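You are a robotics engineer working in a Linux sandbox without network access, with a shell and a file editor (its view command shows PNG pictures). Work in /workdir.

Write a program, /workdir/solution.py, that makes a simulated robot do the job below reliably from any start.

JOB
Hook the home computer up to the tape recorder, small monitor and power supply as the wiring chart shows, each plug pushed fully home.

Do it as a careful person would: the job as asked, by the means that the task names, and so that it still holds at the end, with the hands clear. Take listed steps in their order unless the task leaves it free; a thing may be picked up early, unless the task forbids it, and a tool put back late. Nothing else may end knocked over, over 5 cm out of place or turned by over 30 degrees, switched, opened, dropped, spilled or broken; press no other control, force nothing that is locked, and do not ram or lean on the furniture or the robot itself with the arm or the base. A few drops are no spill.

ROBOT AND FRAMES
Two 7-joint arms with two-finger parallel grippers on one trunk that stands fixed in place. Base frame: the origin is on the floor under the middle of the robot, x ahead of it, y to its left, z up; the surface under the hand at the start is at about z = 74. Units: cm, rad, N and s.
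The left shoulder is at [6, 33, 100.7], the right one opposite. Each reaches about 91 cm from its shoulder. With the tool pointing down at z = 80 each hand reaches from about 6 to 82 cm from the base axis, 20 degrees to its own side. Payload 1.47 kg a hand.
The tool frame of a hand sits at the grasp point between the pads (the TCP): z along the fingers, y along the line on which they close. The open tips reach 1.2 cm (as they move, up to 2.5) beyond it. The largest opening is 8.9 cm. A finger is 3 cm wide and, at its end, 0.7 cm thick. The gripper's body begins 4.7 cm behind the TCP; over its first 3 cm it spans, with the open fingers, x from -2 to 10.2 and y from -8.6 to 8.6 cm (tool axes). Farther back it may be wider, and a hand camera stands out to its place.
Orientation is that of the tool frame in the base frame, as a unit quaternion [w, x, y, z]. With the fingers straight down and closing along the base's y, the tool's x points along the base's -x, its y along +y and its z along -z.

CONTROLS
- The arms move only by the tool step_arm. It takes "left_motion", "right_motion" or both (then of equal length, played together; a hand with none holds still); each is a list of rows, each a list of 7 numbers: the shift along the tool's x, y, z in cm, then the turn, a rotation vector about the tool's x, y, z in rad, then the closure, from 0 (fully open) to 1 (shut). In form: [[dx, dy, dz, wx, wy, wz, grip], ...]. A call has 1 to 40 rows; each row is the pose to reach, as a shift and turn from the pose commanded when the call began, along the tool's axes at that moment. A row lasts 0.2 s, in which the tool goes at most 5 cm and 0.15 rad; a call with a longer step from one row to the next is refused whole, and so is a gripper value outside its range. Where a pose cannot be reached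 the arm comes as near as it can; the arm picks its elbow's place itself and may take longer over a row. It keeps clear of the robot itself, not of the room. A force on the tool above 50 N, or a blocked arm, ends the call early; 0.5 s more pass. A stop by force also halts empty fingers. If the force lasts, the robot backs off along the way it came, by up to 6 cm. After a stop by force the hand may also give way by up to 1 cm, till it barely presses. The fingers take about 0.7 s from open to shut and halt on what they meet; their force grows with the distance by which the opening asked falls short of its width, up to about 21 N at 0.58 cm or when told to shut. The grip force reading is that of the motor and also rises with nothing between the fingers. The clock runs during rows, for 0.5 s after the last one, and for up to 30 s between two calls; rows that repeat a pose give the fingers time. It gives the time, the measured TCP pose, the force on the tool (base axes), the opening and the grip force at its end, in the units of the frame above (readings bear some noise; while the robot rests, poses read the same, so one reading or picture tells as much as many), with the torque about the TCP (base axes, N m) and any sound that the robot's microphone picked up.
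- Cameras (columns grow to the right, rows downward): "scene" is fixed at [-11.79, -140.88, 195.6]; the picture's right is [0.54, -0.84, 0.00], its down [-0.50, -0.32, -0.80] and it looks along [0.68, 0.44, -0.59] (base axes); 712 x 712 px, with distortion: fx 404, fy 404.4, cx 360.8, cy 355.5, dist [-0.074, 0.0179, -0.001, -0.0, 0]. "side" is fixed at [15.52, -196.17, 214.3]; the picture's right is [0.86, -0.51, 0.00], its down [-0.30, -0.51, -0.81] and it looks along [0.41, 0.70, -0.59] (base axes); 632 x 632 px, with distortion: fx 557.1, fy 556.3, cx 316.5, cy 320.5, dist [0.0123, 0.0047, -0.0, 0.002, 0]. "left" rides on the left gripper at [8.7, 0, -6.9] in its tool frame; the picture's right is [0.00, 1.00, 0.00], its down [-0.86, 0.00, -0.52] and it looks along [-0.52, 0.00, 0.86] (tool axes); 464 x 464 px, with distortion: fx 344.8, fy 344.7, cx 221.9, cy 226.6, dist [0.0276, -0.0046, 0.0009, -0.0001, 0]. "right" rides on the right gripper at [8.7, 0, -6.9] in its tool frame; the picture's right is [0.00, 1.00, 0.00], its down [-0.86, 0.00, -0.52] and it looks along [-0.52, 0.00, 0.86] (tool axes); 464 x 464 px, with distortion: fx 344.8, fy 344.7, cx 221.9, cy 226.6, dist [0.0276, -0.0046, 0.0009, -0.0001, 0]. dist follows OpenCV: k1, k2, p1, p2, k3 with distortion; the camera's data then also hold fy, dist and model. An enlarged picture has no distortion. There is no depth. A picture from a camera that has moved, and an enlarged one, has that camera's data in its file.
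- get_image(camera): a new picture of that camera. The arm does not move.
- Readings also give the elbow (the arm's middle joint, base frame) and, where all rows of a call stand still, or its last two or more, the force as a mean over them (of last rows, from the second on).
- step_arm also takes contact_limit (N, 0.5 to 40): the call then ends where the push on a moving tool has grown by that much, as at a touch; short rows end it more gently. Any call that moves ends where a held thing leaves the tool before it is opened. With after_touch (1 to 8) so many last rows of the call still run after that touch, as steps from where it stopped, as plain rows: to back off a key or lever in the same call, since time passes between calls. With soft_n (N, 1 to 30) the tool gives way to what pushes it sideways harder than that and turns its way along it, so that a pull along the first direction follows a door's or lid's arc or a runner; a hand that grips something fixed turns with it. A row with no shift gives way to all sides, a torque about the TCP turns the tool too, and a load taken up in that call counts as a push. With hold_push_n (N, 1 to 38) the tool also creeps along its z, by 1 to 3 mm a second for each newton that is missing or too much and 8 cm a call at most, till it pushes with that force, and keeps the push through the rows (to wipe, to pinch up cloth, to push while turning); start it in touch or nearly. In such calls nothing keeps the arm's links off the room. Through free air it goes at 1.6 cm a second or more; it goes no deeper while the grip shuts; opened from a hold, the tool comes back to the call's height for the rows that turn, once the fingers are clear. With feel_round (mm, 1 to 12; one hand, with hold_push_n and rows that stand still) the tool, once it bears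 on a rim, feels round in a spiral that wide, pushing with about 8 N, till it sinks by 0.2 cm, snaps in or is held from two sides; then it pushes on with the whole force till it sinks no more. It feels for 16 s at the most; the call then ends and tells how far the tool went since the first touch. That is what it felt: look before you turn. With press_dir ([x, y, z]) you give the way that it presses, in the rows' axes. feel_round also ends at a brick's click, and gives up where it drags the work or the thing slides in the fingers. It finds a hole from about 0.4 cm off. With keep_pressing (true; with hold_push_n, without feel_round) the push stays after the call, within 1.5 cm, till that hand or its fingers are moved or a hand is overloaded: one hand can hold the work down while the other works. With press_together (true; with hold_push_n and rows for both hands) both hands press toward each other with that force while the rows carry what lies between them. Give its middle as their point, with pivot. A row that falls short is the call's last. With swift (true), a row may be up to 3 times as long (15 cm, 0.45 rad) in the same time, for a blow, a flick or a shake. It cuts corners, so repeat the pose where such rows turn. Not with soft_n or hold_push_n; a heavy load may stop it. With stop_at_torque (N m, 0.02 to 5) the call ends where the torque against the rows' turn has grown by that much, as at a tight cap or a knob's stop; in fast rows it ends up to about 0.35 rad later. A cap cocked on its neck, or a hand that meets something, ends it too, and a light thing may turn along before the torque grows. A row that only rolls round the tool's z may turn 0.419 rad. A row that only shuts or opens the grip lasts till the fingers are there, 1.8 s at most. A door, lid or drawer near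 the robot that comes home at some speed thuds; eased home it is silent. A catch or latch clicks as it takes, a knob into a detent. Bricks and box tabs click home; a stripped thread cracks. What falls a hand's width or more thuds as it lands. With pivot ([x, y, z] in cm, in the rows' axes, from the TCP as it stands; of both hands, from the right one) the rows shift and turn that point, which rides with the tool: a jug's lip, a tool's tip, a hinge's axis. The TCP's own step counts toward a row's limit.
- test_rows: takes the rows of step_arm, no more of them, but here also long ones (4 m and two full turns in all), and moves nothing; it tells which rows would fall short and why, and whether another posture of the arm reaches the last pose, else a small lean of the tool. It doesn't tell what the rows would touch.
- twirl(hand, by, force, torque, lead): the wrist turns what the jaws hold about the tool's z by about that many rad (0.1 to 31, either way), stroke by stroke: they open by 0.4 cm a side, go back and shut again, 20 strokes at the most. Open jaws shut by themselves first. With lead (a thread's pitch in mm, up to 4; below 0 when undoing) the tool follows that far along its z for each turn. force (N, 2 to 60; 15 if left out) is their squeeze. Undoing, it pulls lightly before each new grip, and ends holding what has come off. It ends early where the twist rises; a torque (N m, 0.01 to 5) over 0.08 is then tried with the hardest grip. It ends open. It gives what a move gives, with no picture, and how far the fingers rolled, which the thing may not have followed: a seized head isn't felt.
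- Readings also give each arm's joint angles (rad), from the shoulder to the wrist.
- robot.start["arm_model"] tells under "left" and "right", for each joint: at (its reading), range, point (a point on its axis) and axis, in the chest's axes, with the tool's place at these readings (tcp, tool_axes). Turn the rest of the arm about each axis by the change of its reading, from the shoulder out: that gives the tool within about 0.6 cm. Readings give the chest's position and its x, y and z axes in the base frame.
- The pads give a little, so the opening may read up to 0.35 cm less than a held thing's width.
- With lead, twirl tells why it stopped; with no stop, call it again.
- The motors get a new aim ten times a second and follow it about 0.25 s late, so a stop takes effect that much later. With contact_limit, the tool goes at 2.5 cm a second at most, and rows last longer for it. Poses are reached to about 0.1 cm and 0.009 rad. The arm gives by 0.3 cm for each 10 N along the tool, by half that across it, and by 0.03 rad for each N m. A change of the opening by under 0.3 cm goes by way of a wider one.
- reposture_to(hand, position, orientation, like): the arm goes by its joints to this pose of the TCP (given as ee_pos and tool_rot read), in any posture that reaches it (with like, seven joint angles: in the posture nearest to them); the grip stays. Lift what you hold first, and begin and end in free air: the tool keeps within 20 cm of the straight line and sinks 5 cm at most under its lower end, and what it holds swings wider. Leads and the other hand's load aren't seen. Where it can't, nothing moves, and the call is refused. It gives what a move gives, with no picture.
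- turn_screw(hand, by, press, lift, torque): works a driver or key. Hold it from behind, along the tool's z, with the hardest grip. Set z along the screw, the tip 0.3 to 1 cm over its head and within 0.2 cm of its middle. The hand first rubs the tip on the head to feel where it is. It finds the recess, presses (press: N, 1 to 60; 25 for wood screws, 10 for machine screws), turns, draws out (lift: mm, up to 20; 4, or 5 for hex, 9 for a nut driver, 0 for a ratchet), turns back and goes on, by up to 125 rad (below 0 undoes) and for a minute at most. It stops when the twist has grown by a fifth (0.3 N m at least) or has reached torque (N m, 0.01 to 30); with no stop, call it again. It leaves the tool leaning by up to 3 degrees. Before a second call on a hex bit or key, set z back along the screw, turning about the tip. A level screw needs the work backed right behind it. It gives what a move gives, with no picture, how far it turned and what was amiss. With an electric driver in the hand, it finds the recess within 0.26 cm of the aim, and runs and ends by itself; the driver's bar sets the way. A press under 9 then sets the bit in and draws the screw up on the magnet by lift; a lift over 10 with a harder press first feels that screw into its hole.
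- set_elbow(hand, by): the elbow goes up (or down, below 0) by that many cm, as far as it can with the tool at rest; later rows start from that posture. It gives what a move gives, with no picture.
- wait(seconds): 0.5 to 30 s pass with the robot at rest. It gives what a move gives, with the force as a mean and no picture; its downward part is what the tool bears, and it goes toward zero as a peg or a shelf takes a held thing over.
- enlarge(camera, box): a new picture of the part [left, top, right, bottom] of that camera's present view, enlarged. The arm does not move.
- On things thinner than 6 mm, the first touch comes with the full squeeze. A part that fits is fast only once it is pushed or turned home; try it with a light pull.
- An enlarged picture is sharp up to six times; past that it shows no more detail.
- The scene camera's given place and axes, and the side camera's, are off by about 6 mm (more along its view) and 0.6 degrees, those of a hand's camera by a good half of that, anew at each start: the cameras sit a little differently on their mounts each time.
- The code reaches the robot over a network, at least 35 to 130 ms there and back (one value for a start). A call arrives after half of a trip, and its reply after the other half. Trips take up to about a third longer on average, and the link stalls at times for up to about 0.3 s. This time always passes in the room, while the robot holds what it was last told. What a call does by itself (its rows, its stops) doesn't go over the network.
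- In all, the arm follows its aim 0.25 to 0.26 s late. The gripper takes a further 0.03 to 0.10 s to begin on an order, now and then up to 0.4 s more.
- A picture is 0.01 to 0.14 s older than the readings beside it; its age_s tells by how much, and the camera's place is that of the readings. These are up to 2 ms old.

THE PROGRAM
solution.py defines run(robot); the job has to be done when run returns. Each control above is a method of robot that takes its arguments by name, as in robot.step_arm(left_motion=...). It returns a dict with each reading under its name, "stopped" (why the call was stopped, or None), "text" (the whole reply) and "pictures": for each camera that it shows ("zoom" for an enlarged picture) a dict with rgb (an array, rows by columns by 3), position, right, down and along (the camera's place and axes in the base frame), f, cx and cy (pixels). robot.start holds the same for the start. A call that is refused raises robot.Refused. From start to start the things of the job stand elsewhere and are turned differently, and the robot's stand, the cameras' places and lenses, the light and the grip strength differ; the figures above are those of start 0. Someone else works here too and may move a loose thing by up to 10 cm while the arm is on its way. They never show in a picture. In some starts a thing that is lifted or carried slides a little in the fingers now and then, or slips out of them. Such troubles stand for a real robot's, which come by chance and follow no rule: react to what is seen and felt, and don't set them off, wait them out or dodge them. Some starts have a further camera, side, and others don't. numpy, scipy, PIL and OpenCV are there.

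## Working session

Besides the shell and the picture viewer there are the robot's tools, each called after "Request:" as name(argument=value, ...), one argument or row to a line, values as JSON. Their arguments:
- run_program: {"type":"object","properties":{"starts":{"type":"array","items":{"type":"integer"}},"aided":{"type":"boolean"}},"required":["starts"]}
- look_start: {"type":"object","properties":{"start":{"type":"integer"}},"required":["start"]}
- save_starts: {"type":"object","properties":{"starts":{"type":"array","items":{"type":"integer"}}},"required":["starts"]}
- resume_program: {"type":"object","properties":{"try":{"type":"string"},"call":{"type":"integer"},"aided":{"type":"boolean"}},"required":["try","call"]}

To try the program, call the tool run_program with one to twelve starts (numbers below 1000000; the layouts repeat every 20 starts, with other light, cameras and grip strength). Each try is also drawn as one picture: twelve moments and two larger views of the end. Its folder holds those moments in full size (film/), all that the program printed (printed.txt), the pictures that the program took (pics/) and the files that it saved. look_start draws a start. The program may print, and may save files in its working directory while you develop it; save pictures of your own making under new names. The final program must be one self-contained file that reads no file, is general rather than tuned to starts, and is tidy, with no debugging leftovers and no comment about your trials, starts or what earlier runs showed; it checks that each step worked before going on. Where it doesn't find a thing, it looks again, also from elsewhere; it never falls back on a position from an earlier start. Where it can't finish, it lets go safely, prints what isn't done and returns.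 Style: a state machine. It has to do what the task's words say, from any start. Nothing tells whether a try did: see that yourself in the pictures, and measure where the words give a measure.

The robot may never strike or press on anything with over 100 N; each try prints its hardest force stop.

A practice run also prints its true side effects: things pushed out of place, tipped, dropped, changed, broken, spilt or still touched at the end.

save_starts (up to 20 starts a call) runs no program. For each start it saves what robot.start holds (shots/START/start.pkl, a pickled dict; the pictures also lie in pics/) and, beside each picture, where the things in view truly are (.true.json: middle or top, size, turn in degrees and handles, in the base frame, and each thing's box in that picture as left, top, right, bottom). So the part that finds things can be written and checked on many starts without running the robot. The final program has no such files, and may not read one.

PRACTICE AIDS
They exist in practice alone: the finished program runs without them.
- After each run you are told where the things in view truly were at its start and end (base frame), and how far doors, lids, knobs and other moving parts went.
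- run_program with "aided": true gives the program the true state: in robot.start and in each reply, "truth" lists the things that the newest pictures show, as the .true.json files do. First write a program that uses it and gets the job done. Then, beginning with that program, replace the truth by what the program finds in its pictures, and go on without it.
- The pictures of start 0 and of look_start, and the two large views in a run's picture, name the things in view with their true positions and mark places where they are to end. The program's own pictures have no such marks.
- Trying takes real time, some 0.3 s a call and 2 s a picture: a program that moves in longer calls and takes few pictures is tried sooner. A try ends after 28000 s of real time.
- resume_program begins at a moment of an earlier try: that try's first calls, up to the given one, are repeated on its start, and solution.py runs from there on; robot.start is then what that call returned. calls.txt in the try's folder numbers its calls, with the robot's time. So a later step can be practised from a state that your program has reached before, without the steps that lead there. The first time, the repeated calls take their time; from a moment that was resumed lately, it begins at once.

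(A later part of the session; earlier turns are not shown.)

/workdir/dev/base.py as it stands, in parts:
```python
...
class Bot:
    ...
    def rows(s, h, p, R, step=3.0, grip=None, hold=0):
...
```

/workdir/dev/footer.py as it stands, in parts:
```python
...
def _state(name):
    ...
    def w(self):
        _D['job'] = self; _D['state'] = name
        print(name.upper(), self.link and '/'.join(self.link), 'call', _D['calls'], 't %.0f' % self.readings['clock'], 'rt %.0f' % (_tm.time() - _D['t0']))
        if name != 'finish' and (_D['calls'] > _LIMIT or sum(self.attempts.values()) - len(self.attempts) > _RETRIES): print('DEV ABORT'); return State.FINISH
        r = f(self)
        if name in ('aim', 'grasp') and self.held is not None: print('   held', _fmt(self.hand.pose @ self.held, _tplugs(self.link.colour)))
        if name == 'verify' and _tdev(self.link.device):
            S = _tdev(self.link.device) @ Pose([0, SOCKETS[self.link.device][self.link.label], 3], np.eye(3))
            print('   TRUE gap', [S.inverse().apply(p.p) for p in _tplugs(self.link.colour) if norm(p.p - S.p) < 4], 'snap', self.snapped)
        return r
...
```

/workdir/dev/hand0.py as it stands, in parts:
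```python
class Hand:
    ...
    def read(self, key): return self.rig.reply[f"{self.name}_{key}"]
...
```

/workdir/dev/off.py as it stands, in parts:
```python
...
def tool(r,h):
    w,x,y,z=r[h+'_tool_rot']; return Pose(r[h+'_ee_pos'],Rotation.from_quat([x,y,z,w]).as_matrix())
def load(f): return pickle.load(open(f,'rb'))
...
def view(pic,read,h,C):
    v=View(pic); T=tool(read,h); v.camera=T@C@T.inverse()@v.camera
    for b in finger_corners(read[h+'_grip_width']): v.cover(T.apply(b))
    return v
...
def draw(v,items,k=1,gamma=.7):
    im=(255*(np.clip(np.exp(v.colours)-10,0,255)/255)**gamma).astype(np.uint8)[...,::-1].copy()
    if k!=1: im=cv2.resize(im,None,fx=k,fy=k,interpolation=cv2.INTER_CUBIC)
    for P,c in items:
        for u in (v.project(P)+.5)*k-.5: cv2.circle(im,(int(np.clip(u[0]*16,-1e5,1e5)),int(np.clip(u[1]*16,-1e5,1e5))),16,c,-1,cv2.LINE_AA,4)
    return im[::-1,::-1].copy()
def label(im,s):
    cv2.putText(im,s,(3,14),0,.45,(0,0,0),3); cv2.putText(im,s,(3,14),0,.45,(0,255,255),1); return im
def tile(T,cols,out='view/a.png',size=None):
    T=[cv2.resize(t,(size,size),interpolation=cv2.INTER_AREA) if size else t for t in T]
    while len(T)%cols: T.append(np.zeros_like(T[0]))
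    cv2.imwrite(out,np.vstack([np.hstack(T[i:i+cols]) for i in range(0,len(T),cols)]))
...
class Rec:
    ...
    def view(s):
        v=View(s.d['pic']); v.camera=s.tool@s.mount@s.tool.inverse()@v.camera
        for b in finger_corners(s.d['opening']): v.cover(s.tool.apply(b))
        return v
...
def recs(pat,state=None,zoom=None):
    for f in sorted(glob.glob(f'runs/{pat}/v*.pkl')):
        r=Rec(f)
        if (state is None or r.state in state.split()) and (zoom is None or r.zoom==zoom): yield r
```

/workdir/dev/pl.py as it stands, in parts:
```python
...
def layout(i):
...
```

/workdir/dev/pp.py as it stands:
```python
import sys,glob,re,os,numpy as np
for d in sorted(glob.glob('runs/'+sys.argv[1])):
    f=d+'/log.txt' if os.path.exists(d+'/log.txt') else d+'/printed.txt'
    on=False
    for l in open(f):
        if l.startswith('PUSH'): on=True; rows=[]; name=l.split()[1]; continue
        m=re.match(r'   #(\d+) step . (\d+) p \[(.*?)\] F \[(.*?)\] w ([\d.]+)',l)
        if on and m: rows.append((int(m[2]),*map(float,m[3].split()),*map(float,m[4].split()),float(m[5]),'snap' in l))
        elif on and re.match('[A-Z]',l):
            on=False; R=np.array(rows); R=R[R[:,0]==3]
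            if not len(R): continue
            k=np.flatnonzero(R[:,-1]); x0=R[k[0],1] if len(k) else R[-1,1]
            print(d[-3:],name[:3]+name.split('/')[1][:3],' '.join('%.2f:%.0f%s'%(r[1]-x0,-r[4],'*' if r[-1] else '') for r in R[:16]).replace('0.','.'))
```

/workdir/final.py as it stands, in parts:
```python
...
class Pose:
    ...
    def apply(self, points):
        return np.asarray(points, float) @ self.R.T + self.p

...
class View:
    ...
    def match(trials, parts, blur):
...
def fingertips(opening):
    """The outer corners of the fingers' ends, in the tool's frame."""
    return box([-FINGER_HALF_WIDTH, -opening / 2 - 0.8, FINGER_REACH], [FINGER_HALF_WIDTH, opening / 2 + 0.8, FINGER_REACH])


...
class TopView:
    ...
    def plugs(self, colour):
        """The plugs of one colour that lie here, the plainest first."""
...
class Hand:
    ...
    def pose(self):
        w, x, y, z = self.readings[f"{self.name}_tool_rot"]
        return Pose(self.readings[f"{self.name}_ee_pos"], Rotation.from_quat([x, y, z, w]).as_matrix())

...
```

```bash
cd /workdir && export OMP_NUM_THREADS=1 OPENBLAS_NUM_THREADS=1 && python3 dev/pp.py '010*' | cut -c1-190; python3 dev/seq.py '010*' | cut -c1-250
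```

```text
100 whirec -1.20:-0 -.93:0 -.73:2 -.50:4 -.39:8 -.30:9 .00:8* .15:10 .20:12 .19:19
100 whicom -1.22:-0 -1.02:1 -.83:3 -.55:3 -.40:6 -.28:11 .00:8* .15:10 .18:14 .20:22
100 redrec -1.31:-0 -1.01:2 -.84:4 -.60:4 -.50:6 -.37:9 -.15:9 .00:8* .08:12 .09:15
100 redcom -1.26:0 -1.02:1 -.86:4 -.55:3 -.46:4 -.36:9 .00:8* .11:10 .14:16
100 yelcom -.83:2 -.61:4 -.48:7 -.81:2 -.67:3 -.51:5 -.37:9 -.10:8 .00:8* .05:15 .05:17
100 yelmon -.87:1 -.69:3 -.48:5 -.38:10 -.14:8 .00:7* .05:14 .10:18
100 blacom -.77:1 -.64:3 -.47:6 -.41:10 -.16:9 .00:9* .03:15 .08:18
102 whirec -1.28:0 -1.16:3 -.89:3 -.58:5 -.41:8 -.15:7 .00:8* .10:11 .13:12 .14:15 .15:20
102 whicom -1.38:0 -1.18:2 -.89:3 -.62:3 -.45:8 -.35:11 .00:7* .05:9 .10:10 .11:15
102 redrec -1.17:-0 -1.04:1 -.69:3 -.51:6 -.47:7 -.39:7 -.14:8 .00:8* .08:12 .08:19
102 redcom -1.14:-0 -1.12:6 -1.09:11 -1.20:1 -.91:3 -.82:3 -.56:4 -.48:6 -.33:8 .00:8* .12:11 .13:19
102 yelcom -.88:0 -.71:2 -.52:4 -.41:7 -.32:8 .00:8* .12:10 .13:16
102 yelmon -.74:1 -.53:4 -.41:6 -.36:7 -.29:9 .00:8* .15:11 .18:18
102 blacom -.82:-0 -.62:3 -.46:5 -.38:7 -.29:9 .00:9* .11:8 .12:14 .14:14 .17:18
103 whirec -1.41:0 -1.17:-0 -.86:2 -.70:3 -.49:4 -.34:8 .00:8* .08:8 .15:14 .45:13 .69:11
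103 whicom -1.48:1 -1.21:0 -.96:4 -.77:2 -.59:6 -.46:9 -.19:7 .00:7* .05:12 .06:19
103 redrec -1.33:-0 -1.10:0 -.96:3 -.76:3 -.56:4 -.46:7 -.33:10 .00:8* .03:10 .39:6 .72:5
103 redcom -1.40:0 -1.24:1 -1.04:3 -.76:2 -.64:4 -.50:7 -.29:8 .00:9* .03:18
103 yelcom -1.33:1 -1.15:2 -.97:5 -.85:9 -.77:10 -.10:4 -.07:15 -.07:19 -.06:22 .00:27
103 yelcom -.35:5 -.29:7 -.25:9 .00:10* .00:15
104 whirec -1.31:-1 -1.09:0 -.95:3 -.66:1 -.53:4 -.35:10 .00:8* .09:8 .14:16
104 whicom -1.41:0 -1.14:1 -.92:3 -.65:4 -.54:6 -.46:8 -.20:7 .00:7* .10:11 .30:10 .30:17
107 whirec -1.28:-0 -1.10:1 -.90:4 -.64:3 -.53:7 -.42:8 -.23:9 .00:7* .10:12 .12:17
107 whicom -1.31:0 -1.03:1 -.87:3 -.61:3 -.50:5 -.31:9 -.18:8 .00:7* .15:12 .22:12 .23:19
107 redrec -1.30:0 -1.12:1 -.97:2 -.73:2 -.57:4 -.45:9 -.20:8 .00:8* .03:14 .03:18
107 redcom -1.26:-0 -1.03:0 -.85:3 -.58:3 -.46:6 -.32:10 .00:8* .08:12 .10:20
107 yelcom -.88:-0 -.66:2 -.52:4 -.39:6 -.32:8 .00:9* .14:10 .16:13 .15:17
107 yelmon -.87:1 -.69:3 -.56:4 -.45:7 -.35:9 .00:8* .12:10 .11:15
108 whirec -.46:0 -.44:7 .00:0
108 whirec -1.20:-0 -1.13:4 -.87:3 -.62:2 -.44:7 -.34:9 .00:8* .11:10 .16:14 .15:20
108 whicom -1.28:2 -1.06:3 -.91:4 -.68:4 -.53:8 -.24:8 .00:8* .03:13 .12:15 .54:11
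108 redrec -1.28:1 -1.23:6 -.97:2 -.64:4 -.61:5 -.56:6 -.41:11 .00:8* .02:11 .02:18
108 redcom -1.21:0 -1.17:6 -1.10:9 -1.11:1 -.97:-0 -.76:3 -.51:2 -.39:4 -.27:9 .00:8* .16:8 .26:11 .27:17
112 whirec -1.27:-0 -1.24:4 -.85:2 -.68:2 -.55:7 -.44:10 -.20:9 .00:8* .28:10
115 whirec -1.40:0 -1.09:1 -.94:3 -.64:3 -.53:5 -.48:6 -.15:8 .00:9* .06:9 .35:8 .64:6
115 whicom -1.38:1 -1.09:1 -.97:3 -.71:2 -.56:5 -.47:7 -.21:7 .00:10* .01:15
115 redrec -1.36:-0 -1.01:2 -.89:3 -.62:2 -.49:6 -.37:9 -.14:8 .00:8* .14:10 .21:14 .26:16
115 redcom -1.22:0 -.98:1 -.82:5 -.57:2 -.44:6 -.35:9 .00:9* .12:13 .13:15
115 yelcom -.84:-0 -.66:3 -.53:4 -.39:8 -.31:10 .00:8* .14:13 .26:16
115 yelmon -.90:0 -.76:3 -.64:4 -.55:7 -.39:10 -.21:8 .00:10* .01:16
115 blacom -.04:1 .09:4 .24:5 .36:8 -.07:0 .10:2 .24:5 .35:8 -.10:3 -.06:8 -.08:3 -.06:6 -.04:10 -.25:-1 .06:4 .22:5
115 blacom .02:3 .23:4 .32:7 .36:9 .10:1 .24:5 .37:8 -.06:4 -.04:6 -.03:11 .03:3 .06:8 -.05:2 -.04:6 -.02:11 -.17:1
115 blacom -1.14:0 -.91:0 -.73:4 -.57:6 -.48:9 -.18:8 .00:10* .00:15 .08:20
010_start100 ST.
  whi/rec/EAR@17:agci(slid)L.agciPrvOK.
  whi/com/EAR@65:a.agciPrvOK.+
  red/com/MIC@130:agci(slid)L.agc(drop)L.agciPrvOK.
  yel/com/VID@187:a(ref).agci(slid)L.agciPrvOK.+
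  bla/com/POW@269:a(ref).agciPrvOK.FZ All plugs are home. END calls 316 rt 903
010_start102 ST.++
  red/rec/MIC@80:a.agciPrvOK.
  red/com/MIC@118:a.S.agciPrvOK.+
  yel/mon/VID@196:agL.agci(slid)L.agciPrvOK.
  bla/com/POW@256:a.agciPrvOK.FZ All plugs are home. END calls 311 rt 849
010_start103 ST.+(resc)
  whi/com/EAR@49:a.agciPrvOK.
  red/rec/MIC@83:agci(slid)L.agciPrvOK.
  red/com/MIC@133:a.agciPrvOK.
  yel/com/VID@171:a(ref).agci(slid)L.agciPrvgPrvOK.
  yel/mon/VID@236:a.agL.a DEV ABORTZ END calls 255 rt 763
010_start104 ST.+(resc)
  whi/com/EAR@49:a.agciPrvOK.(noplan).
  red/rec/MIC@91:agcL.S.agL(drop).
  red/com/MIC@170:agc(drop)L.agcL.agc(drop)L.a DEV ABORTZ END calls 210 rt 698
010_start107 ST.+(resc)
  whi/com/EAR@47:a.agL.agciPrvOK.+
  red/com/MIC@125:agciPrv.(noplan).S.++
  red/com/MIC@266:S DEV ABORTZ END calls 267 rt 785
010_start108 ST.
  whi/rec/EAR@29:agc(drop)L.agciP(drop).agciPrvOK.
  whi/com/EAR@96:S.agciP.S.+
  red/com/MIC@215:agciPrv.S DEV ABORTZ END calls 256 rt 777
010_start112 ST.
  whi/rec/EAR@21:agciP.(noplan).agcL.(resc)ag.(resc)ag.
  whi/com/EAR@79:a.(noplan).S.(resc)a DEV ABORTZ END calls 134 rt 498
010_start115 ST.+(resc)
  whi/com/EAR@57:a.agciPrvOK.++++
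  bla/com/POW@219:a(noroute).agciPL.agciPL.agciPrvOK.FZ All plugs are home. END calls 408 rt 1148
```

```bash
cd /workdir && grep -n -A16 '^PUSH white/computer' runs/010_start108/printed.txt | cut -c1-170 | head -20; grep -n -A16 '^PUSH white/rec' runs/010_start112/printed.txt | cut -c1-170 | head -16;  grep -n -A22 '^PUSH red/rec' runs/010_start103/printed.txt | cut -c1-170 | head -26
```

```text
204:PUSH white/computer/EAR call 116 t 225 rt 431
205-   #117 step l 4 p [45.66 20.53 79.17] F [ 0.4 -0.6 -0.4] w 1.43/28  
206-   #118 step l 2 p [45.64 20.65 79.06] F [0.  0.2 0.2] w 1.43/28  
207-   #119 step l 2 p [45.66 20.53 79.05] F [-0.1 -0.3  0. ] w 1.43/28  
208-   #120 step l 2 p [45.71 20.47 79.13] F [-0.8  0.2 -0.2] w 1.43/28  
209-   #121 step l 3 p [45.96 20.57 79.05] F [-2.3 -0.6  0.4] w 1.43/28  
210-   #122 step l 3 p [46.18 20.55 79.16] F [-3.3  1.   0.8] w 1.43/28  
211-   #123 step l 3 p [46.33 20.59 79.2 ] F [-3.9  1.7  1.7] w 1.43/28  
212-   #124 step l 3 p [46.56 20.58 79.18] F [-3.7  2.4  2.5] w 1.43/28  
213-   #125 step l 3 p [46.71 20.57 79.2 ] F [-7.9  2.2  3.7] w 1.43/28  
214-   #126 step l 3 p [47.   20.58 79.21] F [-7.6  1.9  4.1] w 1.43/28  
215-   #127 step l 3 p [47.24 20.6  79.18] F [-7.6 -0.6  4.5] w 1.43/27  ['heard: snap']
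216-   #128 step l 3 p [47.27 20.61 79.18] F [-12.9  -1.    4.5] w 1.43/28  
217-   #129 step l 3 p [47.36 20.62 79.2 ] F [-14.7  -0.5   0.9] w 1.43/28  
218-   #130 step l 3 p [47.78 20.62 79.65] F [-11.2   1.1   5.6] w 0.89/28  
219-   #131 step l 4 p [47.78 20.53 79.85] F [-0.4 -0.6 -0.3] w 2.52/0  
220-   #132 step l 7 p [45.25 20.43 90.03] F [-0.8 -0.6 -0.7] w 2.46/0  
71:PUSH white/recorder/EAR call 35 t 88 rt 199
72-   #36 step l 4 p [44.72 30.59 79.09] F [-0.2  0.2 -1. ] w 1.44/28  
73-   #37 step l 2 p [44.64 30.53 79.2 ] F [-0.1  0.2 -0.3] w 1.44/27  
74-   #38 step l 2 p [44.65 30.53 79.2 ] F [0.7 0.  0.2] w 1.44/28  
75-   #39 step l 2 p [44.78 30.52 79.11] F [-0.7  0.5  0.2] w 1.44/28  
76-   #40 step l 3 p [45.03 30.57 79.13] F [ 0.4 -0.5  0.6] w 1.44/28  
77-   #41 step l 3 p [45.06 30.58 79.14] F [-4.5  0.3  2.4] w 1.44/27  
78-   #42 step l 3 p [45.45 30.54 79.21] F [-2.2 -1.6  3.1] w 1.38/28  
79-   #43 step l 3 p [45.62 30.54 79.23] F [-2.4 -1.3  1. ] w 1.38/29  
80-   #44 step l 3 p [45.75 30.58 79.2 ] F [-7.1 -2.2  4.4] w 1.38/28  
81-   #45 step l 3 p [45.86 30.54 79.24] F [-9.5 -1.5  4. ] w 1.38/28  
82-   #46 step l 3 p [46.1  30.56 79.23] F [-9.  -1.   2.9] w 1.38/28  
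83-   #47 step l 3 p [46.3  30.56 79.27] F [-8.1 -0.8 -0.2] w 1.38/28  ['heard: snap']
84-   #48 step l 3 p [46.58 30.56 79.67] F [-10.5  -0.2   7.1] w 0.83/28  
85-   #49 step l 4 p [46.67 30.59 79.99] F [-1.3 -0.2  0.8] w 2.51/0  
86-   #50 step l 7 p [43.95 30.5  89.99] F [ 0.2  0.3 -0.1] w 2.48/0  
196:PUSH red/recorder/MIC call 113 t 216 rt 404
197-   #114 step l 4 p [63.54 37.2  79.31] F [ 0.4 -0.6  0. ] w 1.36/22  
198-   #115 step l 2 p [63.52 37.11 79.44] F [0.1 0.2 0.1] w 1.36/22  
199-   #116 step l 2 p [63.62 37.09 79.25] F [-0.4  0.7  0.2] w 1.36/22  
200-   #117 step l 2 p [63.5  37.13 79.37] F [-0.5 -0.5 -0.1] w 1.36/22  
201-   #118 step l 3 p [63.81 37.05 79.36] F [ 0.1 -0.5  0.2] w 1.36/22  
202-   #119 step l 3 p [64.04 37.17 79.34] F [-0.3  0.8  0.2] w 1.36/22  
203-   #120 step l 3 p [64.18 37.16 79.33] F [-2.9  0.1  3.4] w 1.36/21  
204-   #121 step l 3 p [64.38 37.19 79.34] F [-2.8  0.7  2. ] w 1.36/22  
205-   #122 step l 3 p [64.58 37.16 79.36] F [-3.9  1.9  2.7] w 1.36/22  
206-   #123 step l 3 p [64.68 37.18 79.36] F [-7.1  0.4  2.4] w 1.36/22  
207-   #124 step l 3 p [64.81 37.2  79.36] F [-10.5  -0.5   2.6] w 1.36/22  
208-   #125 step l 3 p [65.14 37.22 79.36] F [-7.5  0.3  0.2] w 1.36/22  ['heard: snap']
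209-   #126 step l 3 p [65.17 37.24 79.36] F [-10.4   0.3  -0.1] w 1.36/22  
210-   #127 step l 3 p [65.53 37.22 79.36] F [-6.2  0.7 -2.9] w 1.36/22  
211-   #128 step l 3 p [65.86 37.26 79.39] F [-5.3  1.4 -4.3] w 1.36/23  
212-RELEASE red/recorder/MIC call 128 t 234 rt 431
213-   #129 step l 2 p [65.86 37.25 79.39] F [ 0.9  2.5 -1.8] w 1.36/22  
214-   #130 step l 4 p [65.83 37.15 79.49] F [ 0.  -0.2  0.3] w 2.51/0  
215-   #131 step l 6 p [65.32 37.24 84.4 ] F [ 0.8  0.  -1.1] w 2.51/0  
216-VERIFY red/recorder/MIC call 131 t 239 rt 436
217-   v037   track ['[68.02 34.36 74.  ] 2.0 (err [ 0.06 -0.05  0.  ] 1.0)']
218-   v038   ring None False true err False
```

```bash
cd /workdir && grep -h 'TRUE gap' runs/010*/printed.txt | cut -c1-80 | awk '{printf "%s | ", $0} END {print ""}' | sed 's/   TRUE gap //g; s/array//g'; grep -n -A26 '^PUSH yellow/com' runs/010_start103/printed.txt | cut -c1-170 | head -40
```

```text
[([-0.05, -0.02, -0.02])] snap True | [([-0.05,  0.  , -0.02])] snap True | [([-0.05, -0.02,  0.  ])] snap True | [([-0.05,  0.  ,  0.02])] snap True | [([-0.05,  0.  , -0.02])] snap True | [([ 0.17,  0.08, -0.05])] snap True | [([-0.05,  0.  , -0.05])] snap True | [([-0.05,  0.  , -0.02])] snap True | [([-0.05,  0.  ,  0.  ])] snap True | [([-0.05,  0.  , -0.02])] snap True | [([-0.05,  0.  ,  0.  ])] snap True | [([-0.05,  0.  , -0.02])] snap True | [([0.21, 0.19, 0.02])] snap True | [([-0.05, -0.02,  0.  ])] snap True | [([ 0.04, -0.01,  0.  ])] snap True | [([-0.02,  0.01, -0.02])] snap True | [([-0.  , -0.07,  0.  ])] snap True | [([-0.08, -0.  ,  0.  ])] snap True | [([-0.33,  0.  ,  0.02])] snap False | [([-0.04, -0.03, -0.03])] snap True | [([-0.05,  0.  ,  0.  ])] snap True | [([-0.11, -0.07, -0.02])] snap True | [([-0.05,  0.  ,  0.  ])] snap True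 | [([-0.05,  0.  , -0.02])] snap True | [([-0.05,  0.02,  0.  ])] snap True | [([-0.05,  0.  ,  0.  ])] snap True | [([-0.05,  0.  , -0.02])] snap True | [([0.18, 0.31, 0.02])] snap True | [([-0.05,  0.  , -0.08])] snap True | [([-0.05,  0.  ,  0.  ])] snap True | [([-0.01, -0.02,  0.02])] snap True | [([-0.06,  0.1 ,  0.  ])] snap True | [([-0.05,  0.  , -0.02])] snap True | [([0.  , 0.01, 0.  ])] snap True | [([-0.05,  0.  ,  0.  ])] snap True | [([-0.05,  0.  , -0.02])] snap True | [([0.2 , 0.2 , 0.02])] snap True | [([ 0.05, -0.1 ,  0.  ])] snap True | 
342:PUSH yellow/computer/VIDEO call 205 t 376 rt 650
343-   #206 step r 4 p [65.2   6.62 79.12] F [-0.3  0.4  0. ] w 1.44/22  
344-   #207 step r 2 p [65.18  6.64 79.41] F [ 0.3 -0.5 -1.1] w 1.44/22  
345-   #208 step r 2 p [65.17  6.56 79.38] F [-0.5 -0.5 -0.1] w 1.44/21  
346-   #209 step r 2 p [65.19  6.66 79.32] F [-0.1 -0.5  0.3] w 1.44/22  
347-   #210 step r 3 p [65.33  6.7  79.26] F [-1.   0.8  0. ] w 1.44/22  
348-   #211 step r 3 p [65.51  6.64 79.31] F [-2.3  0.8 -2.1] w 1.44/22  
349-   #212 step r 3 p [65.69  6.64 79.32] F [-5.   1.  -0.2] w 1.44/23  
350-   #213 step r 3 p [65.81  6.63 79.24] F [-8.8  0.7  0.7] w 1.44/22  
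351-   #214 step r 3 p [65.89  6.6  79.24] F [-10.4   0.6   1.2] w 1.44/22  
352-   #215 step r 3 p [66.56  6.49 79.48] F [-3.6  0.7  0.9] w 1.44/22  
353-   #216 step r 3 p [66.59  6.5  79.5 ] F [-14.7  -2.4   7.5] w 1.44/22  
354-   #217 step r 3 p [66.59  6.51 79.5 ] F [-18.6  -5.5   8.9] w 1.44/22  
355-   #218 step r 3 p [66.6   6.51 79.5 ] F [-22.1  -6.3   9.8] w 1.44/22  
356-   #219 step r 3 p [66.66  6.51 79.51] F [-26.9  -5.8   9.6] w 1.44/22  
357-RELEASE yellow/computer/VIDEO call 219 t 393 rt 681
358-   #220 step r 2 p [66.64  6.49 79.5 ] F [-1.4  1.6  0. ] w 1.44/21  
359-   #221 step r 4 p [66.6   6.39 79.4 ] F [-0.5  0.7  0.2] w 2.54/0  
360-   #222 step r 6 p [66.04  6.37 84.43] F [ 1.1 -0.5  0. ] w 2.54/0  
361-VERIFY yellow/computer/VIDEO call 222 t 397 rt 686
362-   v058   track ['[69.18  9.8  74.  ] -1.9 (err [ 0.13 -0.15  0.  ] 0.1)']
363-   v059   ring None False true err False
364-   refit 0.8s [68.48  6.43 77.04] -1.1 (err [-0.12 -0.05  0.02] -0.1 tp 1) m 0.53 shift [-0.29  0.11  0.04] pitch 0.3 roll 3
365-   seated [-0.59  0.11  0.04]
366-   TRUE gap [array([-0.33,  0.  ,  0.02])] snap False
367-GRASP yellow/computer/VIDEO call 224 t 397 rt 689
368-   #225 step r 11 p [65.94  6.4  79.39] F [ 0.4 -0.1 -0.6] w 2.54/0  
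--
371:PUSH yellow/computer/VIDEO call 226 t 403 rt 694
372-   #227 step r 3 p [65.96  6.4  79.37] F [-4.9  0.2  0.6] w 1.43/22  
373-   #228 step r 3 p [66.02  6.41 79.25] F [-6.6 -1.1  1.2] w 1.43/22  
374-   #229 step r 3 p [66.06  6.44 79.25] F [-9.2 -1.3  0.2] w 1.35/22  
375-   #230 step r 3 p [66.31  6.43 79.28] F [-10.3  -1.3   0.5] w 1.35/22  ['heard: snap']
376-   #231 step r 3 p [66.31  6.43 79.28] F [-15.4  -3.8   0.3] w 1.35/22  
377-RELEASE yellow/computer/VIDEO call 231 t 409 rt 705
378-   #232 step r 2 p [66.31  6.43 79.3 ] F [-3.5 -0.2  1.6] w 1.35/22  
379-   #233 step r 4 p [66.39  6.42 79.19] F [ 0.7  0.  -0.1] w 2.55/0  
380-   #234 step r 6 p [65.62  6.52 84.11] F [0.7 0.  0. ] w 2.55/0  
381-VERIFY yellow/computer/VIDEO call 234 t 413 rt 711
382-   v060   track ['[69.17  9.8  74.  ] -2.0 (err [ 0.12 -0.15  0.  ] -0.0)']
```

```bash
cd /workdir && cat > dev/gg.py <<'E'
import sys,glob,re,os,numpy as np
for d in sorted(glob.glob('runs/'+sys.argv[1])):
    f=d+'/log.txt' if os.path.exists(d+'/log.txt') else d+'/printed.txt'
    L=open(f).read().split('\n'); out=[]; tilt=None
    for i,l in enumerate(L):
        m=re.match(r"   plan .*\(.(\w+)., array\(\[(.*?)\]",l)
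        if m: tilt,yaw,roll=[float(x) for x in m[2].split(',')]
        if l.startswith('GRASP'):
            j=i+1; rows=[]
            while j<len(L) and not re.match('[A-Z]',L[j]):
                m=re.match(r'   #(\d+) step . (\d+) p \[(.*?)\] F \[(.*?)\] w ([\d.]+)/(\d+)',L[j])
                if m: rows.append((float(m[3].split()[2]),float(m[4].split()[2]),float(m[5]),int(m[6])))
                j+=1
            c=[r for r in rows if r[3]>5]
            if not c: continue
            t=np.radians(tilt); tip=c[0][0]-2.5*np.cos(t)-1.5*np.sin(t)-74
            res=''
            while j<len(L) and not L[j].startswith(('CHOOSE','GRASP')):
                if 'left the tool' in L[j]: res+='DROP'
                if re.search(r'w 0\.\d+/2',L[j]) and 'DROP' not in res and 'lost' not in res: res+='lost'
                j+=1
            out.append('t%d:%.2f/%.0f/%.2f%s'%(tilt,tip,c[0][1],c[0][2],res))
    print(d[-3:],' '.join(out))
E
python3 dev/gg.py '010*'; grep -h -A8 '^TOUCH' runs/010*/printed.txt | grep 'step' | grep -v 'F \[ *-\?0\.[0-9]* *-\?0\.[0-9]* *-\?0\.' | cut -c1-150 | head -20
```

```text
100 t6:0.03/-0/1.44 t6:0.08/0/1.43 t6:0.09/-0/1.46 t6:0.03/-0/1.44 t13:0.11/-1/1.43 t20:0.12/0/1.46DROP t20:0.11/-0/1.44 t20:0.10/0/1.41 t20:0.07/-0/1.44 t21:0.08/0/1.45 t13:0.12/-1/1.46
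102 t6:0.06/0/1.45 t6:0.08/0/1.45 t6:0.04/0/1.43 t6:0.03/0/1.43 t6:0.10/-0/1.41 t21:0.19/1/1.47 t21:0.09/1/1.45 t21:0.09/-1/1.42 t13:0.05/1/1.44
103 t6:0.05/1/1.42 t6:0.02/0/1.42 t6:0.01/0/1.44 t6:0.35/4/1.36 t13:0.04/0/1.45 t13:0.01/-0/1.43 t20:0.11/0/1.44 t20:2.54/-0/1.43 t21:0.04/1/1.44
104 t6:0.23/9/1.44 t6:0.27/2/1.44 t6:0.11/1/1.46 t20:0.18/1/1.38DROP t6:0.46/4/1.33DROP t6:0.58/8/1.19lost t6:0.17/13/1.44DROP
107 t6:0.10/0/1.43 t6:0.03/1/1.44 t6:0.27/4/1.41 t6:0.08/-1/1.44 t6:0.08/1/1.42 t6:0.10/0/1.47 t21:0.03/0/1.43
108 t6:0.08/0/1.42DROP t6:0.31/5/1.39DROP t6:0.10/-0/1.44lost t6:0.09/1/1.43lost t6:0.02/0/1.45 t6:0.30/4/1.39
112 t6:0.12/1/1.44lost t6:0.07/-0/1.45lost
115 t6:0.06/0/1.46 t6:0.06/1/1.46 t6:0.05/1/1.45 t6:0.06/0/1.45 t6:0.07/-0/1.44 t21:0.02/0/1.44 t20:0.19/3/1.35 t6:0.11/-0/1.47 t6:0.08/0/1.40
   #15 step r 5 p [ 58.55 -27.22  78.04] F [-0.5  0.   1.2] w 0.00/23  
   #17 step r 8 p [ 55.65 -27.36  89.97] F [-0.3  1.   0.1] w 0.00/23  
   #17 step r 8 p [ 34.94 -28.75  90.03] F [-0.2  0.6 -1.1] w 0.00/24  
   #15 step r 5 p [ 50.98 -27.81  78.  ] F [ 0.  -1.  -0.2] w 0.01/23  
   #16 step r 22 p [ 50.89 -27.88  76.74] F [ 0.5 -0.1  1.9] w 0.01/22 stopped in row 10 (right hand): the force on the tool changed by as much as was
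   #17 step r 8 p [ 37.48 -27.79  89.99] F [-1.   0.   0.2] w 0.00/20  
   #28 step r 22 p [ 41.29 -28.98  76.72] F [-1.2 -0.1  0.2] w 0.02/23 stopped in row 11 (right hand): the force on the tool changed by as much as was
   #20 step r 22 p [ 37.77 -19.7   76.73] F [-0.1  0.5  1.3] w 0.00/23 stopped in row 11 (right hand): the force on the tool changed by as much as was
   #21 step r 4 p [ 35.25   4.95 100.01] F [-0.5  1.1  0.6] w 0.00/22  
```

```bash
cd /workdir && export OMP_NUM_THREADS=1 OPENBLAS_NUM_THREADS=1 && cat > dev/b1.py <<'E'
exec(open('dev/off.py').read())
T=[]
for r in recs(sys.argv[1],'grasp',True):
    if r.d['opening']<1.6 and r.link:
        tip=r.tool.apply(fingertips(1.4))[:,2].min()-74
        if 0.16<tip<1: T.append(label(draw(r.view(),[]),r.f[-12:-4]+' %.2f '%tip+r.link.colour))
tile(T,4,size=380)
E
python3 dev/b1.py '010*'
```

```text
(no output)
```

View /workdir/view/a.png

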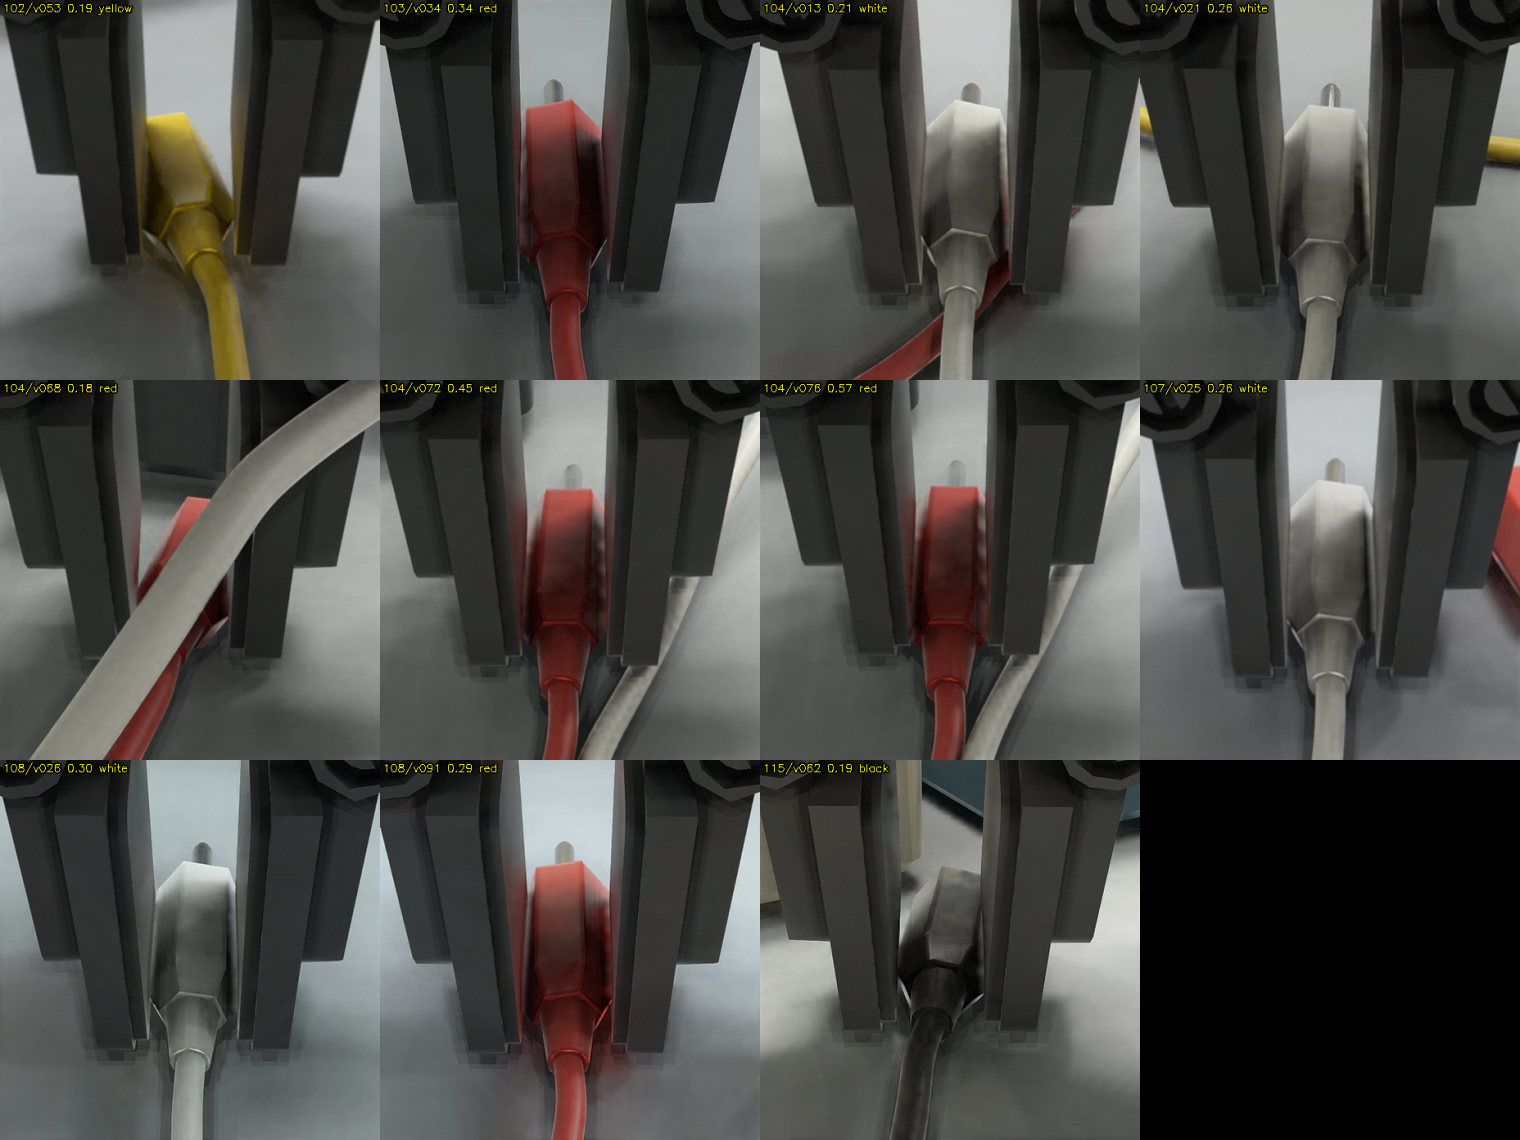

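```bash
cd /workdir && export OMP_NUM_THREADS=1 OPENBLAS_NUM_THREADS=1 && cat dev/pl.py dev/a7.py; python3 dev/a7.py | cut -c1-200; ls view pics | head -40
```

```text
exec(open('dev/off.py').read())
class H:
    def __init__(s,name,st):
        s.name=name; s.side=1 if name=='left' else -1
        s.arm=ArmModel(st['arm_model'][name],Pose(st['chest position'],np.array(st['chest axes']).T),s.side); s.joints=np.array(st[name+'_joint angles']); s.opening=2.5
def layout(i):
    st=load(f'shots/{i}/start.pkl'); tr=list({(t['name'],tuple(t['centre'])):t for t in alltruth(i)}.values())
    sc=Scene(74.); sup=true_device(tr,'supply')
    if sup is None and true_device(tr,'recorder'): sup=true_device(tr,'recorder').shifted([2,-46,0])
    for n,dy in (('computer',21.5),('recorder',46),('monitor',-17)):
        d=true_device(tr,n)
        if d is None and sup is not None: d=Pose(sup.p+[-1,dy,0],np.eye(3))
        if d is not None: sc.devices[n]=d
    c=sc.row()
    if not sc.devices: c=np.array([69.,10,74])
    for n,dy in (('computer',0),('recorder',24.5),('monitor',-38)):
        if n not in sc.devices: sc.devices[n]=Pose(c+[0,dy,0],np.eye(3))
    sc.seen_wall=50.3+5*round((sc.devices['computer'].p[1]-10)/5)
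    for c in PINS: sc.plugs[c]=[Sighting(p,1) for p in true_plugs(tr,c)]
    hands=[H(n,st) for n in ('left','right')]
    return sc,hands,Planner(sc,hands)
exec(open('dev/pl.py').read())
nm=lambda l:l.colour[0]+l.device[0]
for i in range(20):
    sc,hands,pl=layout(i); s=''
    for L in CHART:
        P=sc.plug_for(L,[l for l in CHART if l.colour==L.colour])
        if P is None: s+=' %s?'%nm(L); continue
        for S in CHART:
            q=sc.socket(S).inverse().apply(P.apply([-1.4,0,0]))
            if S.colour!=L.colour and abs(q[1])<3.6 and q[0]>-20: s+=' %s under %s (%.0f,%.1f);'%(nm(L),nm(S),q[0],q[1])
    print(i,s)
0 
1 
2  rc under wc (-10,-1.8);
3 
4  wc under rc (-13,-2.0); rc under wc (-6,-0.5); yc under rc (-5,-1.6);
5  wr under rr (-10,-1.8); rc under wc (-20,-3.0);
6  wr under rr (-12,-2.3); rr under wr (-19,3.3);
7  wc under rc (-8,-0.9);
8  yc under rc (-11,-2.6);
9 
10  wr under rr (-9,-2.4); rc under wc (-5,-1.7); yc under rc (-19,-3.3);
11  wr under rr (-12,-1.4); rc under wc (-11,-1.5); yc under rc (-14,-3.2);
12  rc under wc (-17,-2.1);
13  rc under wc (-10,-3.6); yc under rc (-17,0.9);
14 
15  wr under rr (-14,-2.6);
16 
17  rr under wr (-19,2.4);
18  wr under rr (-10,-2.5); yc under rc (-20,-1.3);
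19  wr under rr (-5,-1.6); yc under rc (-9,1.3);
pics:

view:
a.png
b.png
c.png
m0.png
m1.png
m2.png
m3.png
```

```bash
cd /workdir && python3 -c "
import json,glob
for f in glob.glob('shots/0/pics/*.true.json'):
    for t in json.load(open(f))['things']:
        if 'plug' not in t['name']: print(f[-22:],t)
" | cut -c1-260; ls runs/002_start2 runs/002_start2/pics | head -40
```

```text
ics/000_side.true.json {'name': 'white lead', 'centre': [50.6, 25.8, 74.3], 'corners': [[56.7, 31.3, 74.6], [48.1, 29.4, 74.2], [48.2, 21.5, 74.2], [56.0, 20.5, 74.6]], 'top_z': 74.6, 'box': [126, 289, 151, 306]}
ics/000_side.true.json {'name': 'red lead', 'centre': [49.3, 28.9, 74.3], 'corners': [[60.0, 37.5, 74.6], [49.5, 36.0, 74.2], [45.0, 21.5, 74.2], [52.6, 16.4, 74.6]], 'top_z': 74.6, 'box': [122, 281, 148, 310]}
ics/000_side.true.json {'name': 'yellow lead', 'centre': [45.0, -6.0, 74.3], 'corners': [[55.8, 7.4, 74.6], [46.5, 5.3, 74.2], [42.2, -17.7, 74.2], [49.1, -22.8, 74.6]], 'top_z': 74.6, 'box': [134, 316, 166, 362]}
ics/000_side.true.json {'name': 'black lead', 'centre': [57.4, -8.0, 74.4], 'corners': [[70.4, -11.5, 75.8], [58.2, 0.6, 74.6], [50.4, -6.7, 74.2], [57.3, -13.0, 74.2]], 'top_z': 75.8, 'box': [156, 321, 204, 342]}
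ics/000_side.true.json {'name': 'small monitor', 'centre': [75.7, -30.1, 84.5], 'size': [21.0, 22.4, 21.0], 'yaw': -100.0, 'tilt': 0, 'foot_top_z': [74.0, 95.0], 'box': [200, 288, 271, 370]}
ics/000_side.true.json {'name': 'power supply', 'centre': [80.5, -11.5, 78.5], 'size': [8.0, 19.0, 9.0], 'yaw': -90.0, 'tilt': 0, 'foot_top_z': [74.0, 83.0]}
cs/000_scene.true.json {'name': 'white lead', 'centre': [50.6, 25.8, 74.3], 'corners': [[56.7, 31.3, 74.6], [48.1, 29.4, 74.2], [48.2, 21.5, 74.2], [56.0, 20.5, 74.6]], 'top_z': 74.6, 'box': [126, 371, 152, 388]}
cs/000_scene.true.json {'name': 'red lead', 'centre': [49.3, 28.9, 74.3], 'corners': [[60.0, 37.5, 74.6], [49.5, 36.0, 74.2], [45.0, 21.5, 74.2], [52.6, 16.4, 74.6]], 'top_z': 74.6, 'box': [120, 362, 150, 392]}
cs/000_scene.true.json {'name': 'yellow lead', 'centre': [45.0, -6.0, 74.3], 'corners': [[55.8, 7.4, 74.6], [46.5, 5.3, 74.2], [42.2, -17.7, 74.2], [49.1, -22.8, 74.6]], 'top_z': 74.6, 'box': [152, 389, 199, 432]}
cs/000_scene.true.json {'name': 'black lead', 'centre': [57.4, -8.0, 74.4], 'corners': [[70.4, -11.5, 75.8], [58.2, 0.6, 74.6], [50.4, -6.7, 74.2], [57.3, -13.0, 74.2]], 'top_z': 75.8, 'box': [174, 385, 219, 412]}
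cs/000_scene.true.json {'name': 'small monitor', 'centre': [75.7, -30.1, 84.5], 'size': [21.0, 22.4, 21.0], 'yaw': -100.0, 'tilt': 0, 'foot_top_z': [74.0, 95.0], 'box': [216, 340, 291, 419]}
cs/000_scene.true.json {'name': 'power supply', 'centre': [80.5, -11.5, 78.5], 'size': [8.0, 19.0, 9.0], 'yaw': -90.0, 'tilt': 0, 'foot_top_z': [74.0, 83.0], 'box': [212, 366, 223, 387]}
cs/000_right.true.json {'name': 'white lead', 'centre': [50.6, 25.8, 74.3], 'corners': [[56.7, 31.3, 74.6], [48.1, 29.4, 74.2], [48.2, 21.5, 74.2], [56.0, 20.5, 74.6]], 'top_z': 74.6}
cs/000_right.true.json {'name': 'red lead', 'centre': [49.3, 28.9, 74.3], 'corners': [[60.0, 37.5, 74.6], [49.5, 36.0, 74.2], [45.0, 21.5, 74.2], [52.6, 16.4, 74.6]], 'top_z': 74.6}
cs/000_right.true.json {'name': 'yellow lead', 'centre': [45.0, -6.0, 74.3], 'corners': [[55.8, 7.4, 74.6], [46.5, 5.3, 74.2], [42.2, -17.7, 74.2], [49.1, -22.8, 74.6]], 'top_z': 74.6, 'box': [108, 65, 405, 215]}
cs/000_right.true.json {'name': 'black lead', 'centre': [57.4, -8.0, 74.4], 'corners': [[70.4, -11.5, 75.8], [58.2, 0.6, 74.6], [50.4, -6.7, 74.2], [57.3, -13.0, 74.2]], 'top_z': 75.8, 'box': [207, 168, 327, 317]}
cs/000_right.true.json {'name': 'small monitor', 'centre': [75.7, -30.1, 84.5], 'size': [21.0, 22.4, 21.0], 'yaw': -100.0, 'tilt': 0, 'foot_top_z': [74.0, 95.0], 'box': [-26, 272, 171, 474]}
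cs/000_right.true.json {'name': 'power supply', 'centre': [80.5, -11.5, 78.5], 'size': [8.0, 19.0, 9.0], 'yaw': -90.0, 'tilt': 0, 'foot_top_z': [74.0, 83.0], 'box': [187, 313, 256, 454]}
ics/000_left.true.json {'name': 'white lead', 'centre': [50.6, 25.8, 74.3], 'corners': [[56.7, 31.3, 74.6], [48.1, 29.4, 74.2], [48.2, 21.5, 74.2], [56.0, 20.5, 74.6]], 'top_z': 74.6, 'box': [204, 148, 290, 219]}
ics/000_left.true.json {'name': 'red lead', 'centre': [49.3, 28.9, 74.3], 'corners': [[60.0, 37.5, 74.6], [49.5, 36.0, 74.2], [45.0, 21.5, 74.2], [52.6, 16.4, 74.6]], 'top_z': 74.6, 'box': [177, 129, 339, 238]}
ics/000_left.true.json {'name': 'yellow lead', 'centre': [45.0, -6.0, 74.3], 'corners': [[55.8, 7.4, 74.6], [46.5, 5.3, 74.2], [42.2, -17.7, 74.2], [49.1, -22.8, 74.6]], 'top_z': 74.6, 'box': [-23, 106, 118, 214]}
ics/000_left.true.json {'name': 'black lead', 'centre': [57.4, -8.0, 74.4], 'corners': [[70.4, -11.5, 75.8], [58.2, 0.6, 74.6], [50.4, -6.7, 74.2], [57.3, -13.0, 74.2]], 'top_z': 75.8, 'box': [-23, 176, 73, 300]}
ics/000_left.true.json {'name': 'small monitor', 'centre': [75.7, -30.1, 84.5], 'size': [21.0, 22.4, 21.0], 'yaw': -100.0, 'tilt': 0, 'foot_top_z': [74.0, 95.0]}
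ics/000_left.true.json {'name': 'power supply', 'centre': [80.5, -11.5, 78.5], 'size': [8.0, 19.0, 9.0], 'yaw': -90.0, 'tilt': 0, 'foot_top_z': [74.0, 83.0], 'box': [-24, 297, 40, 390]}
runs/002_start2:
calls.txt
film.png
k00_chart.pkl
k01_chartz.pkl
k02_rec.pkl
k03_recz.pkl
k04_comp.pkl
k05_compz.pkl
k06_plug.pkl
k07_plugz.pkl
k08_mon.pkl
k09_monz.pkl
k10_plug2.pkl
k11_plug2z.pkl
k12_comp2.pkl
k13_comp2z.pkl
printed.txt
solution.pyls: cannot access 'runs/002_start2/pics': No such file or directory
```

```bash
cd /workdir && python3 -c "
import pickle,cv2,numpy as np
d=pickle.load(open('runs/002_start2/k01_chartz.pkl','rb'))
def find(x):
    if isinstance(x,dict):
        if 'rgb' in x: return x['rgb']
        for v in x.values():
            r=find(v)
            if r is not None: return r
    if isinstance(x,(list,tuple)):
        for v in x:
            r=find(v)
            if r is not None: return r
im=np.asarray(find(d)); cv2.imwrite('view/a.png',cv2.resize(im[::-1,::-1,::-1],None,fx=1.5,fy=1.5,interpolation=cv2.INTER_CUBIC))
"
```

```text
(no output)
```

View /workdir/view/a.png

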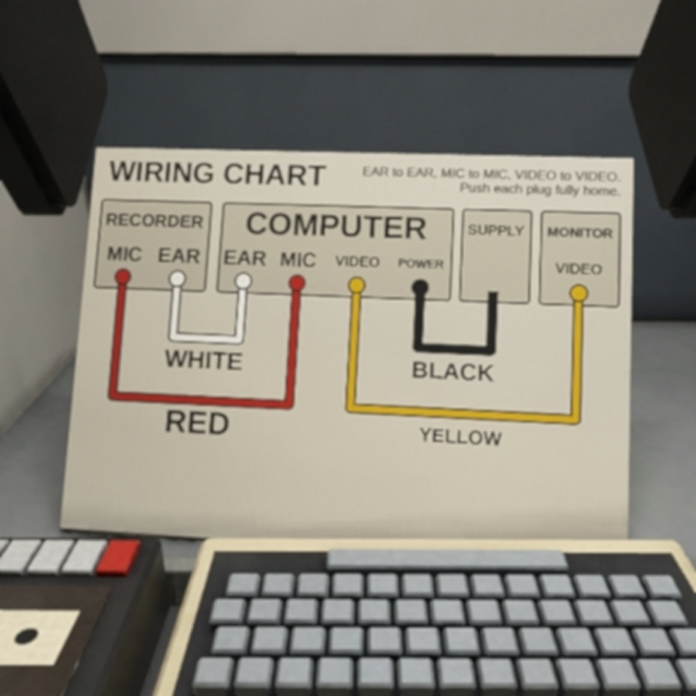

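```bash
cd /workdir && export OMP_NUM_THREADS=1 OPENBLAS_NUM_THREADS=1 && cat dev/t12.py; grep -n 'plugs.* red\|plan \|wall\|^CHOOSE' runs/010_start104/printed.txt | cut -c1-220 | head -24; python3 - <<'E'
exec(open('dev/pl.py').read())
for i in range(20):
    sc,h,pl=layout(i)
    P=max(sc.plugs['red'],key=lambda p:p.pose.p[1],default=None)
    if P: print(i,P.pose.p,np.degrees(P.pose.yaw).round(),'wall dist %.1f'%(sc.wall-P.pose.apply([-1.4,0,0])[1]),end=' | ')
E
```

```text
exec(open('dev/pl.py').read())
for i in range(20):
    sc,hands,pl=layout(i); row=[]; t0=time.time()
    for k,link in enumerate(CHART):
        links=[l for l in CHART if l.colour==link.colour]; plug=sc.plug_for(link,links)
        p=pl.plan(link,plug,set())
        if p is None: row.append('NONE'); continue
        g=p.grip; h=p.hand; S=sc.socket(link); start=plug@g.tool(); end=S@g.held().inverse()
        Q=h.arm.follow(h.arm.solve(start.shifted(HIGH*UP),p.lean,h.joints),[start,start.shifted(4*UP),end.shifted(-5*S.R[:,0]+2*UP),end.shifted(S.R[:,0]),end.shifted([-4,0,9])] if p.direct else [start])
        row.append('%s%s%d t%d y%d r%d %.1f'%('' if p.direct else '*',h.name[0],round(np.degrees(p.lean)),*np.degrees(g[:3]).round(),pl.room(h,Q))); h.joints=Q[-1]
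    print('%2d'%i,'x%.0f'%sc.devices['computer'].p[0],'|'.join('%-18s'%r.replace(' y0','').replace(' r0','') for r in row),'%.0fs'%(time.time()-t0))
4:   wall None
7:   wall None
12:   wall 44.84526377240183
14:   plugs 3.7s red [54.64 20.66 74.6 ] -6.2 (err [-0.36  0.04  0.  ] -1.2) q1.77; [56.68 43.98 74.6 ] -7.3 (err [-0.41 -0.05  0.  ] -2.3) q1.28
20:   wall 44.84526377240183
22:   plugs 4.2s red [54.58 20.49 74.6 ] -4.7 (err [-0.4  -0.14  0.  ] 0.3) q1.84; [56.68 43.98 74.6 ] -7.3 (err [-0.41 -0.05  0.  ] -2.3) q1.28
28:   wall 44.84526377240183
30:   plugs 1.5s red [54.58 20.49 74.6 ] -4.7 (err [-0.4  -0.14  0.  ] 0.3) q1.84; [56.68 43.98 74.6 ] -7.3 (err [-0.41 -0.05  0.  ] -2.3) q1.28
39:CHOOSE None call 17 t 63 rt 171
40:   plan 0.2s ('left', array([6., 0., 0.]), (2.5, 0.35), -65, True)
88:CHOOSE white/recorder/EAR call 49 t 108 rt 245
89:   plan 0.3s ('left', array([  0., 180.,   0.]), (2.2, -0.2), -65, False)
97:CHOOSE white/computer/EAR call 54 t 115 rt 252
98:   plan 0.3s ('left', array([6., 0., 0.]), (2.5, 0.35), -55, True)
151:CHOOSE white/computer/EAR call 91 t 164 rt 329
152:   plan 0.1s None
153:CHOOSE red/recorder/MIC call 91 t 164 rt 329
154:   plan 0.3s ('left', array([6., 0., 0.]), (2.5, 0.35), -65, True)
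160:   plugs 0.3s red [54.95 20.58 74.6 ] -9.1 (err [-0.03 -0.02  0.  ] 0.9) q1.42
176:   plugs 0.5s red [49.36 31.   74.6 ] 0.9 (err [-0.24 -0.01  0.  ] -0.1) q1.70
177:CHOOSE red/recorder/MIC call 106 t 196 rt 393
183:   wall 50.47842574365517
185:   plugs 1.5s red [49.22 31.13 74.6 ] 1.6 (err [-0.38  0.12  0.  ] 0.6) q1.72
191:   wall 50.47842574365517
0 [63.46 36.59 74.6 ] -15.0 wall dist 13.3 | 1 [38.93 36.49 74.6 ] 19.0 wall dist 14.3 | 2 [41.2  40.96 74.6 ] -2.0 wall dist 9.3 | 3 [49.05 35.63 74.6 ] 16.0 wall dist 15.1 | 4 [57.1 44.  74.6] -5.0 wall dist 6.2 | 5 [58.83 39.21 74.6 ] -19.0 wall dist 10.6 | 6 [50.8  34.86 74.6 ] 3.0 wall dist 15.5 | 7 [43.   39.52 74.6 ] -4.0 wall dist 10.7 | 8 [38.28 38.41 74.6 ] 10.0 wall dist 12.1 | 9 [50.62 36.93 74.6 ] 21.0 wall dist 13.9 | 10 [58.59 41.59 74.6 ] 9.0 wall dist 8.9 | 11 [51.33 41.51 74.6 ] 20.0 wall dist 9.3 | 12 [43.68 38.77 74.6 ] -26.0 wall dist 10.9 | 13 [47.15 45.43 74.6 ] 16.0 wall dist 10.3 | 14 [48.9  39.26 74.6 ] -2.0 wall dist 11.0 | 15 [46.8  50.06 74.6 ] -2.0 wall dist 10.2 | 16 [35.06 42.69 74.6 ] 14.0 wall dist 12.9 | 17 [35.39 40.53 74.6 ] 6.0 wall dist 14.9 | 18 [45.4  39.66 74.6 ] 3.0 wall dist 10.7 | 19 [41.85 38.87 74.6 ] -16.0 wall dist 11.0 | 
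```

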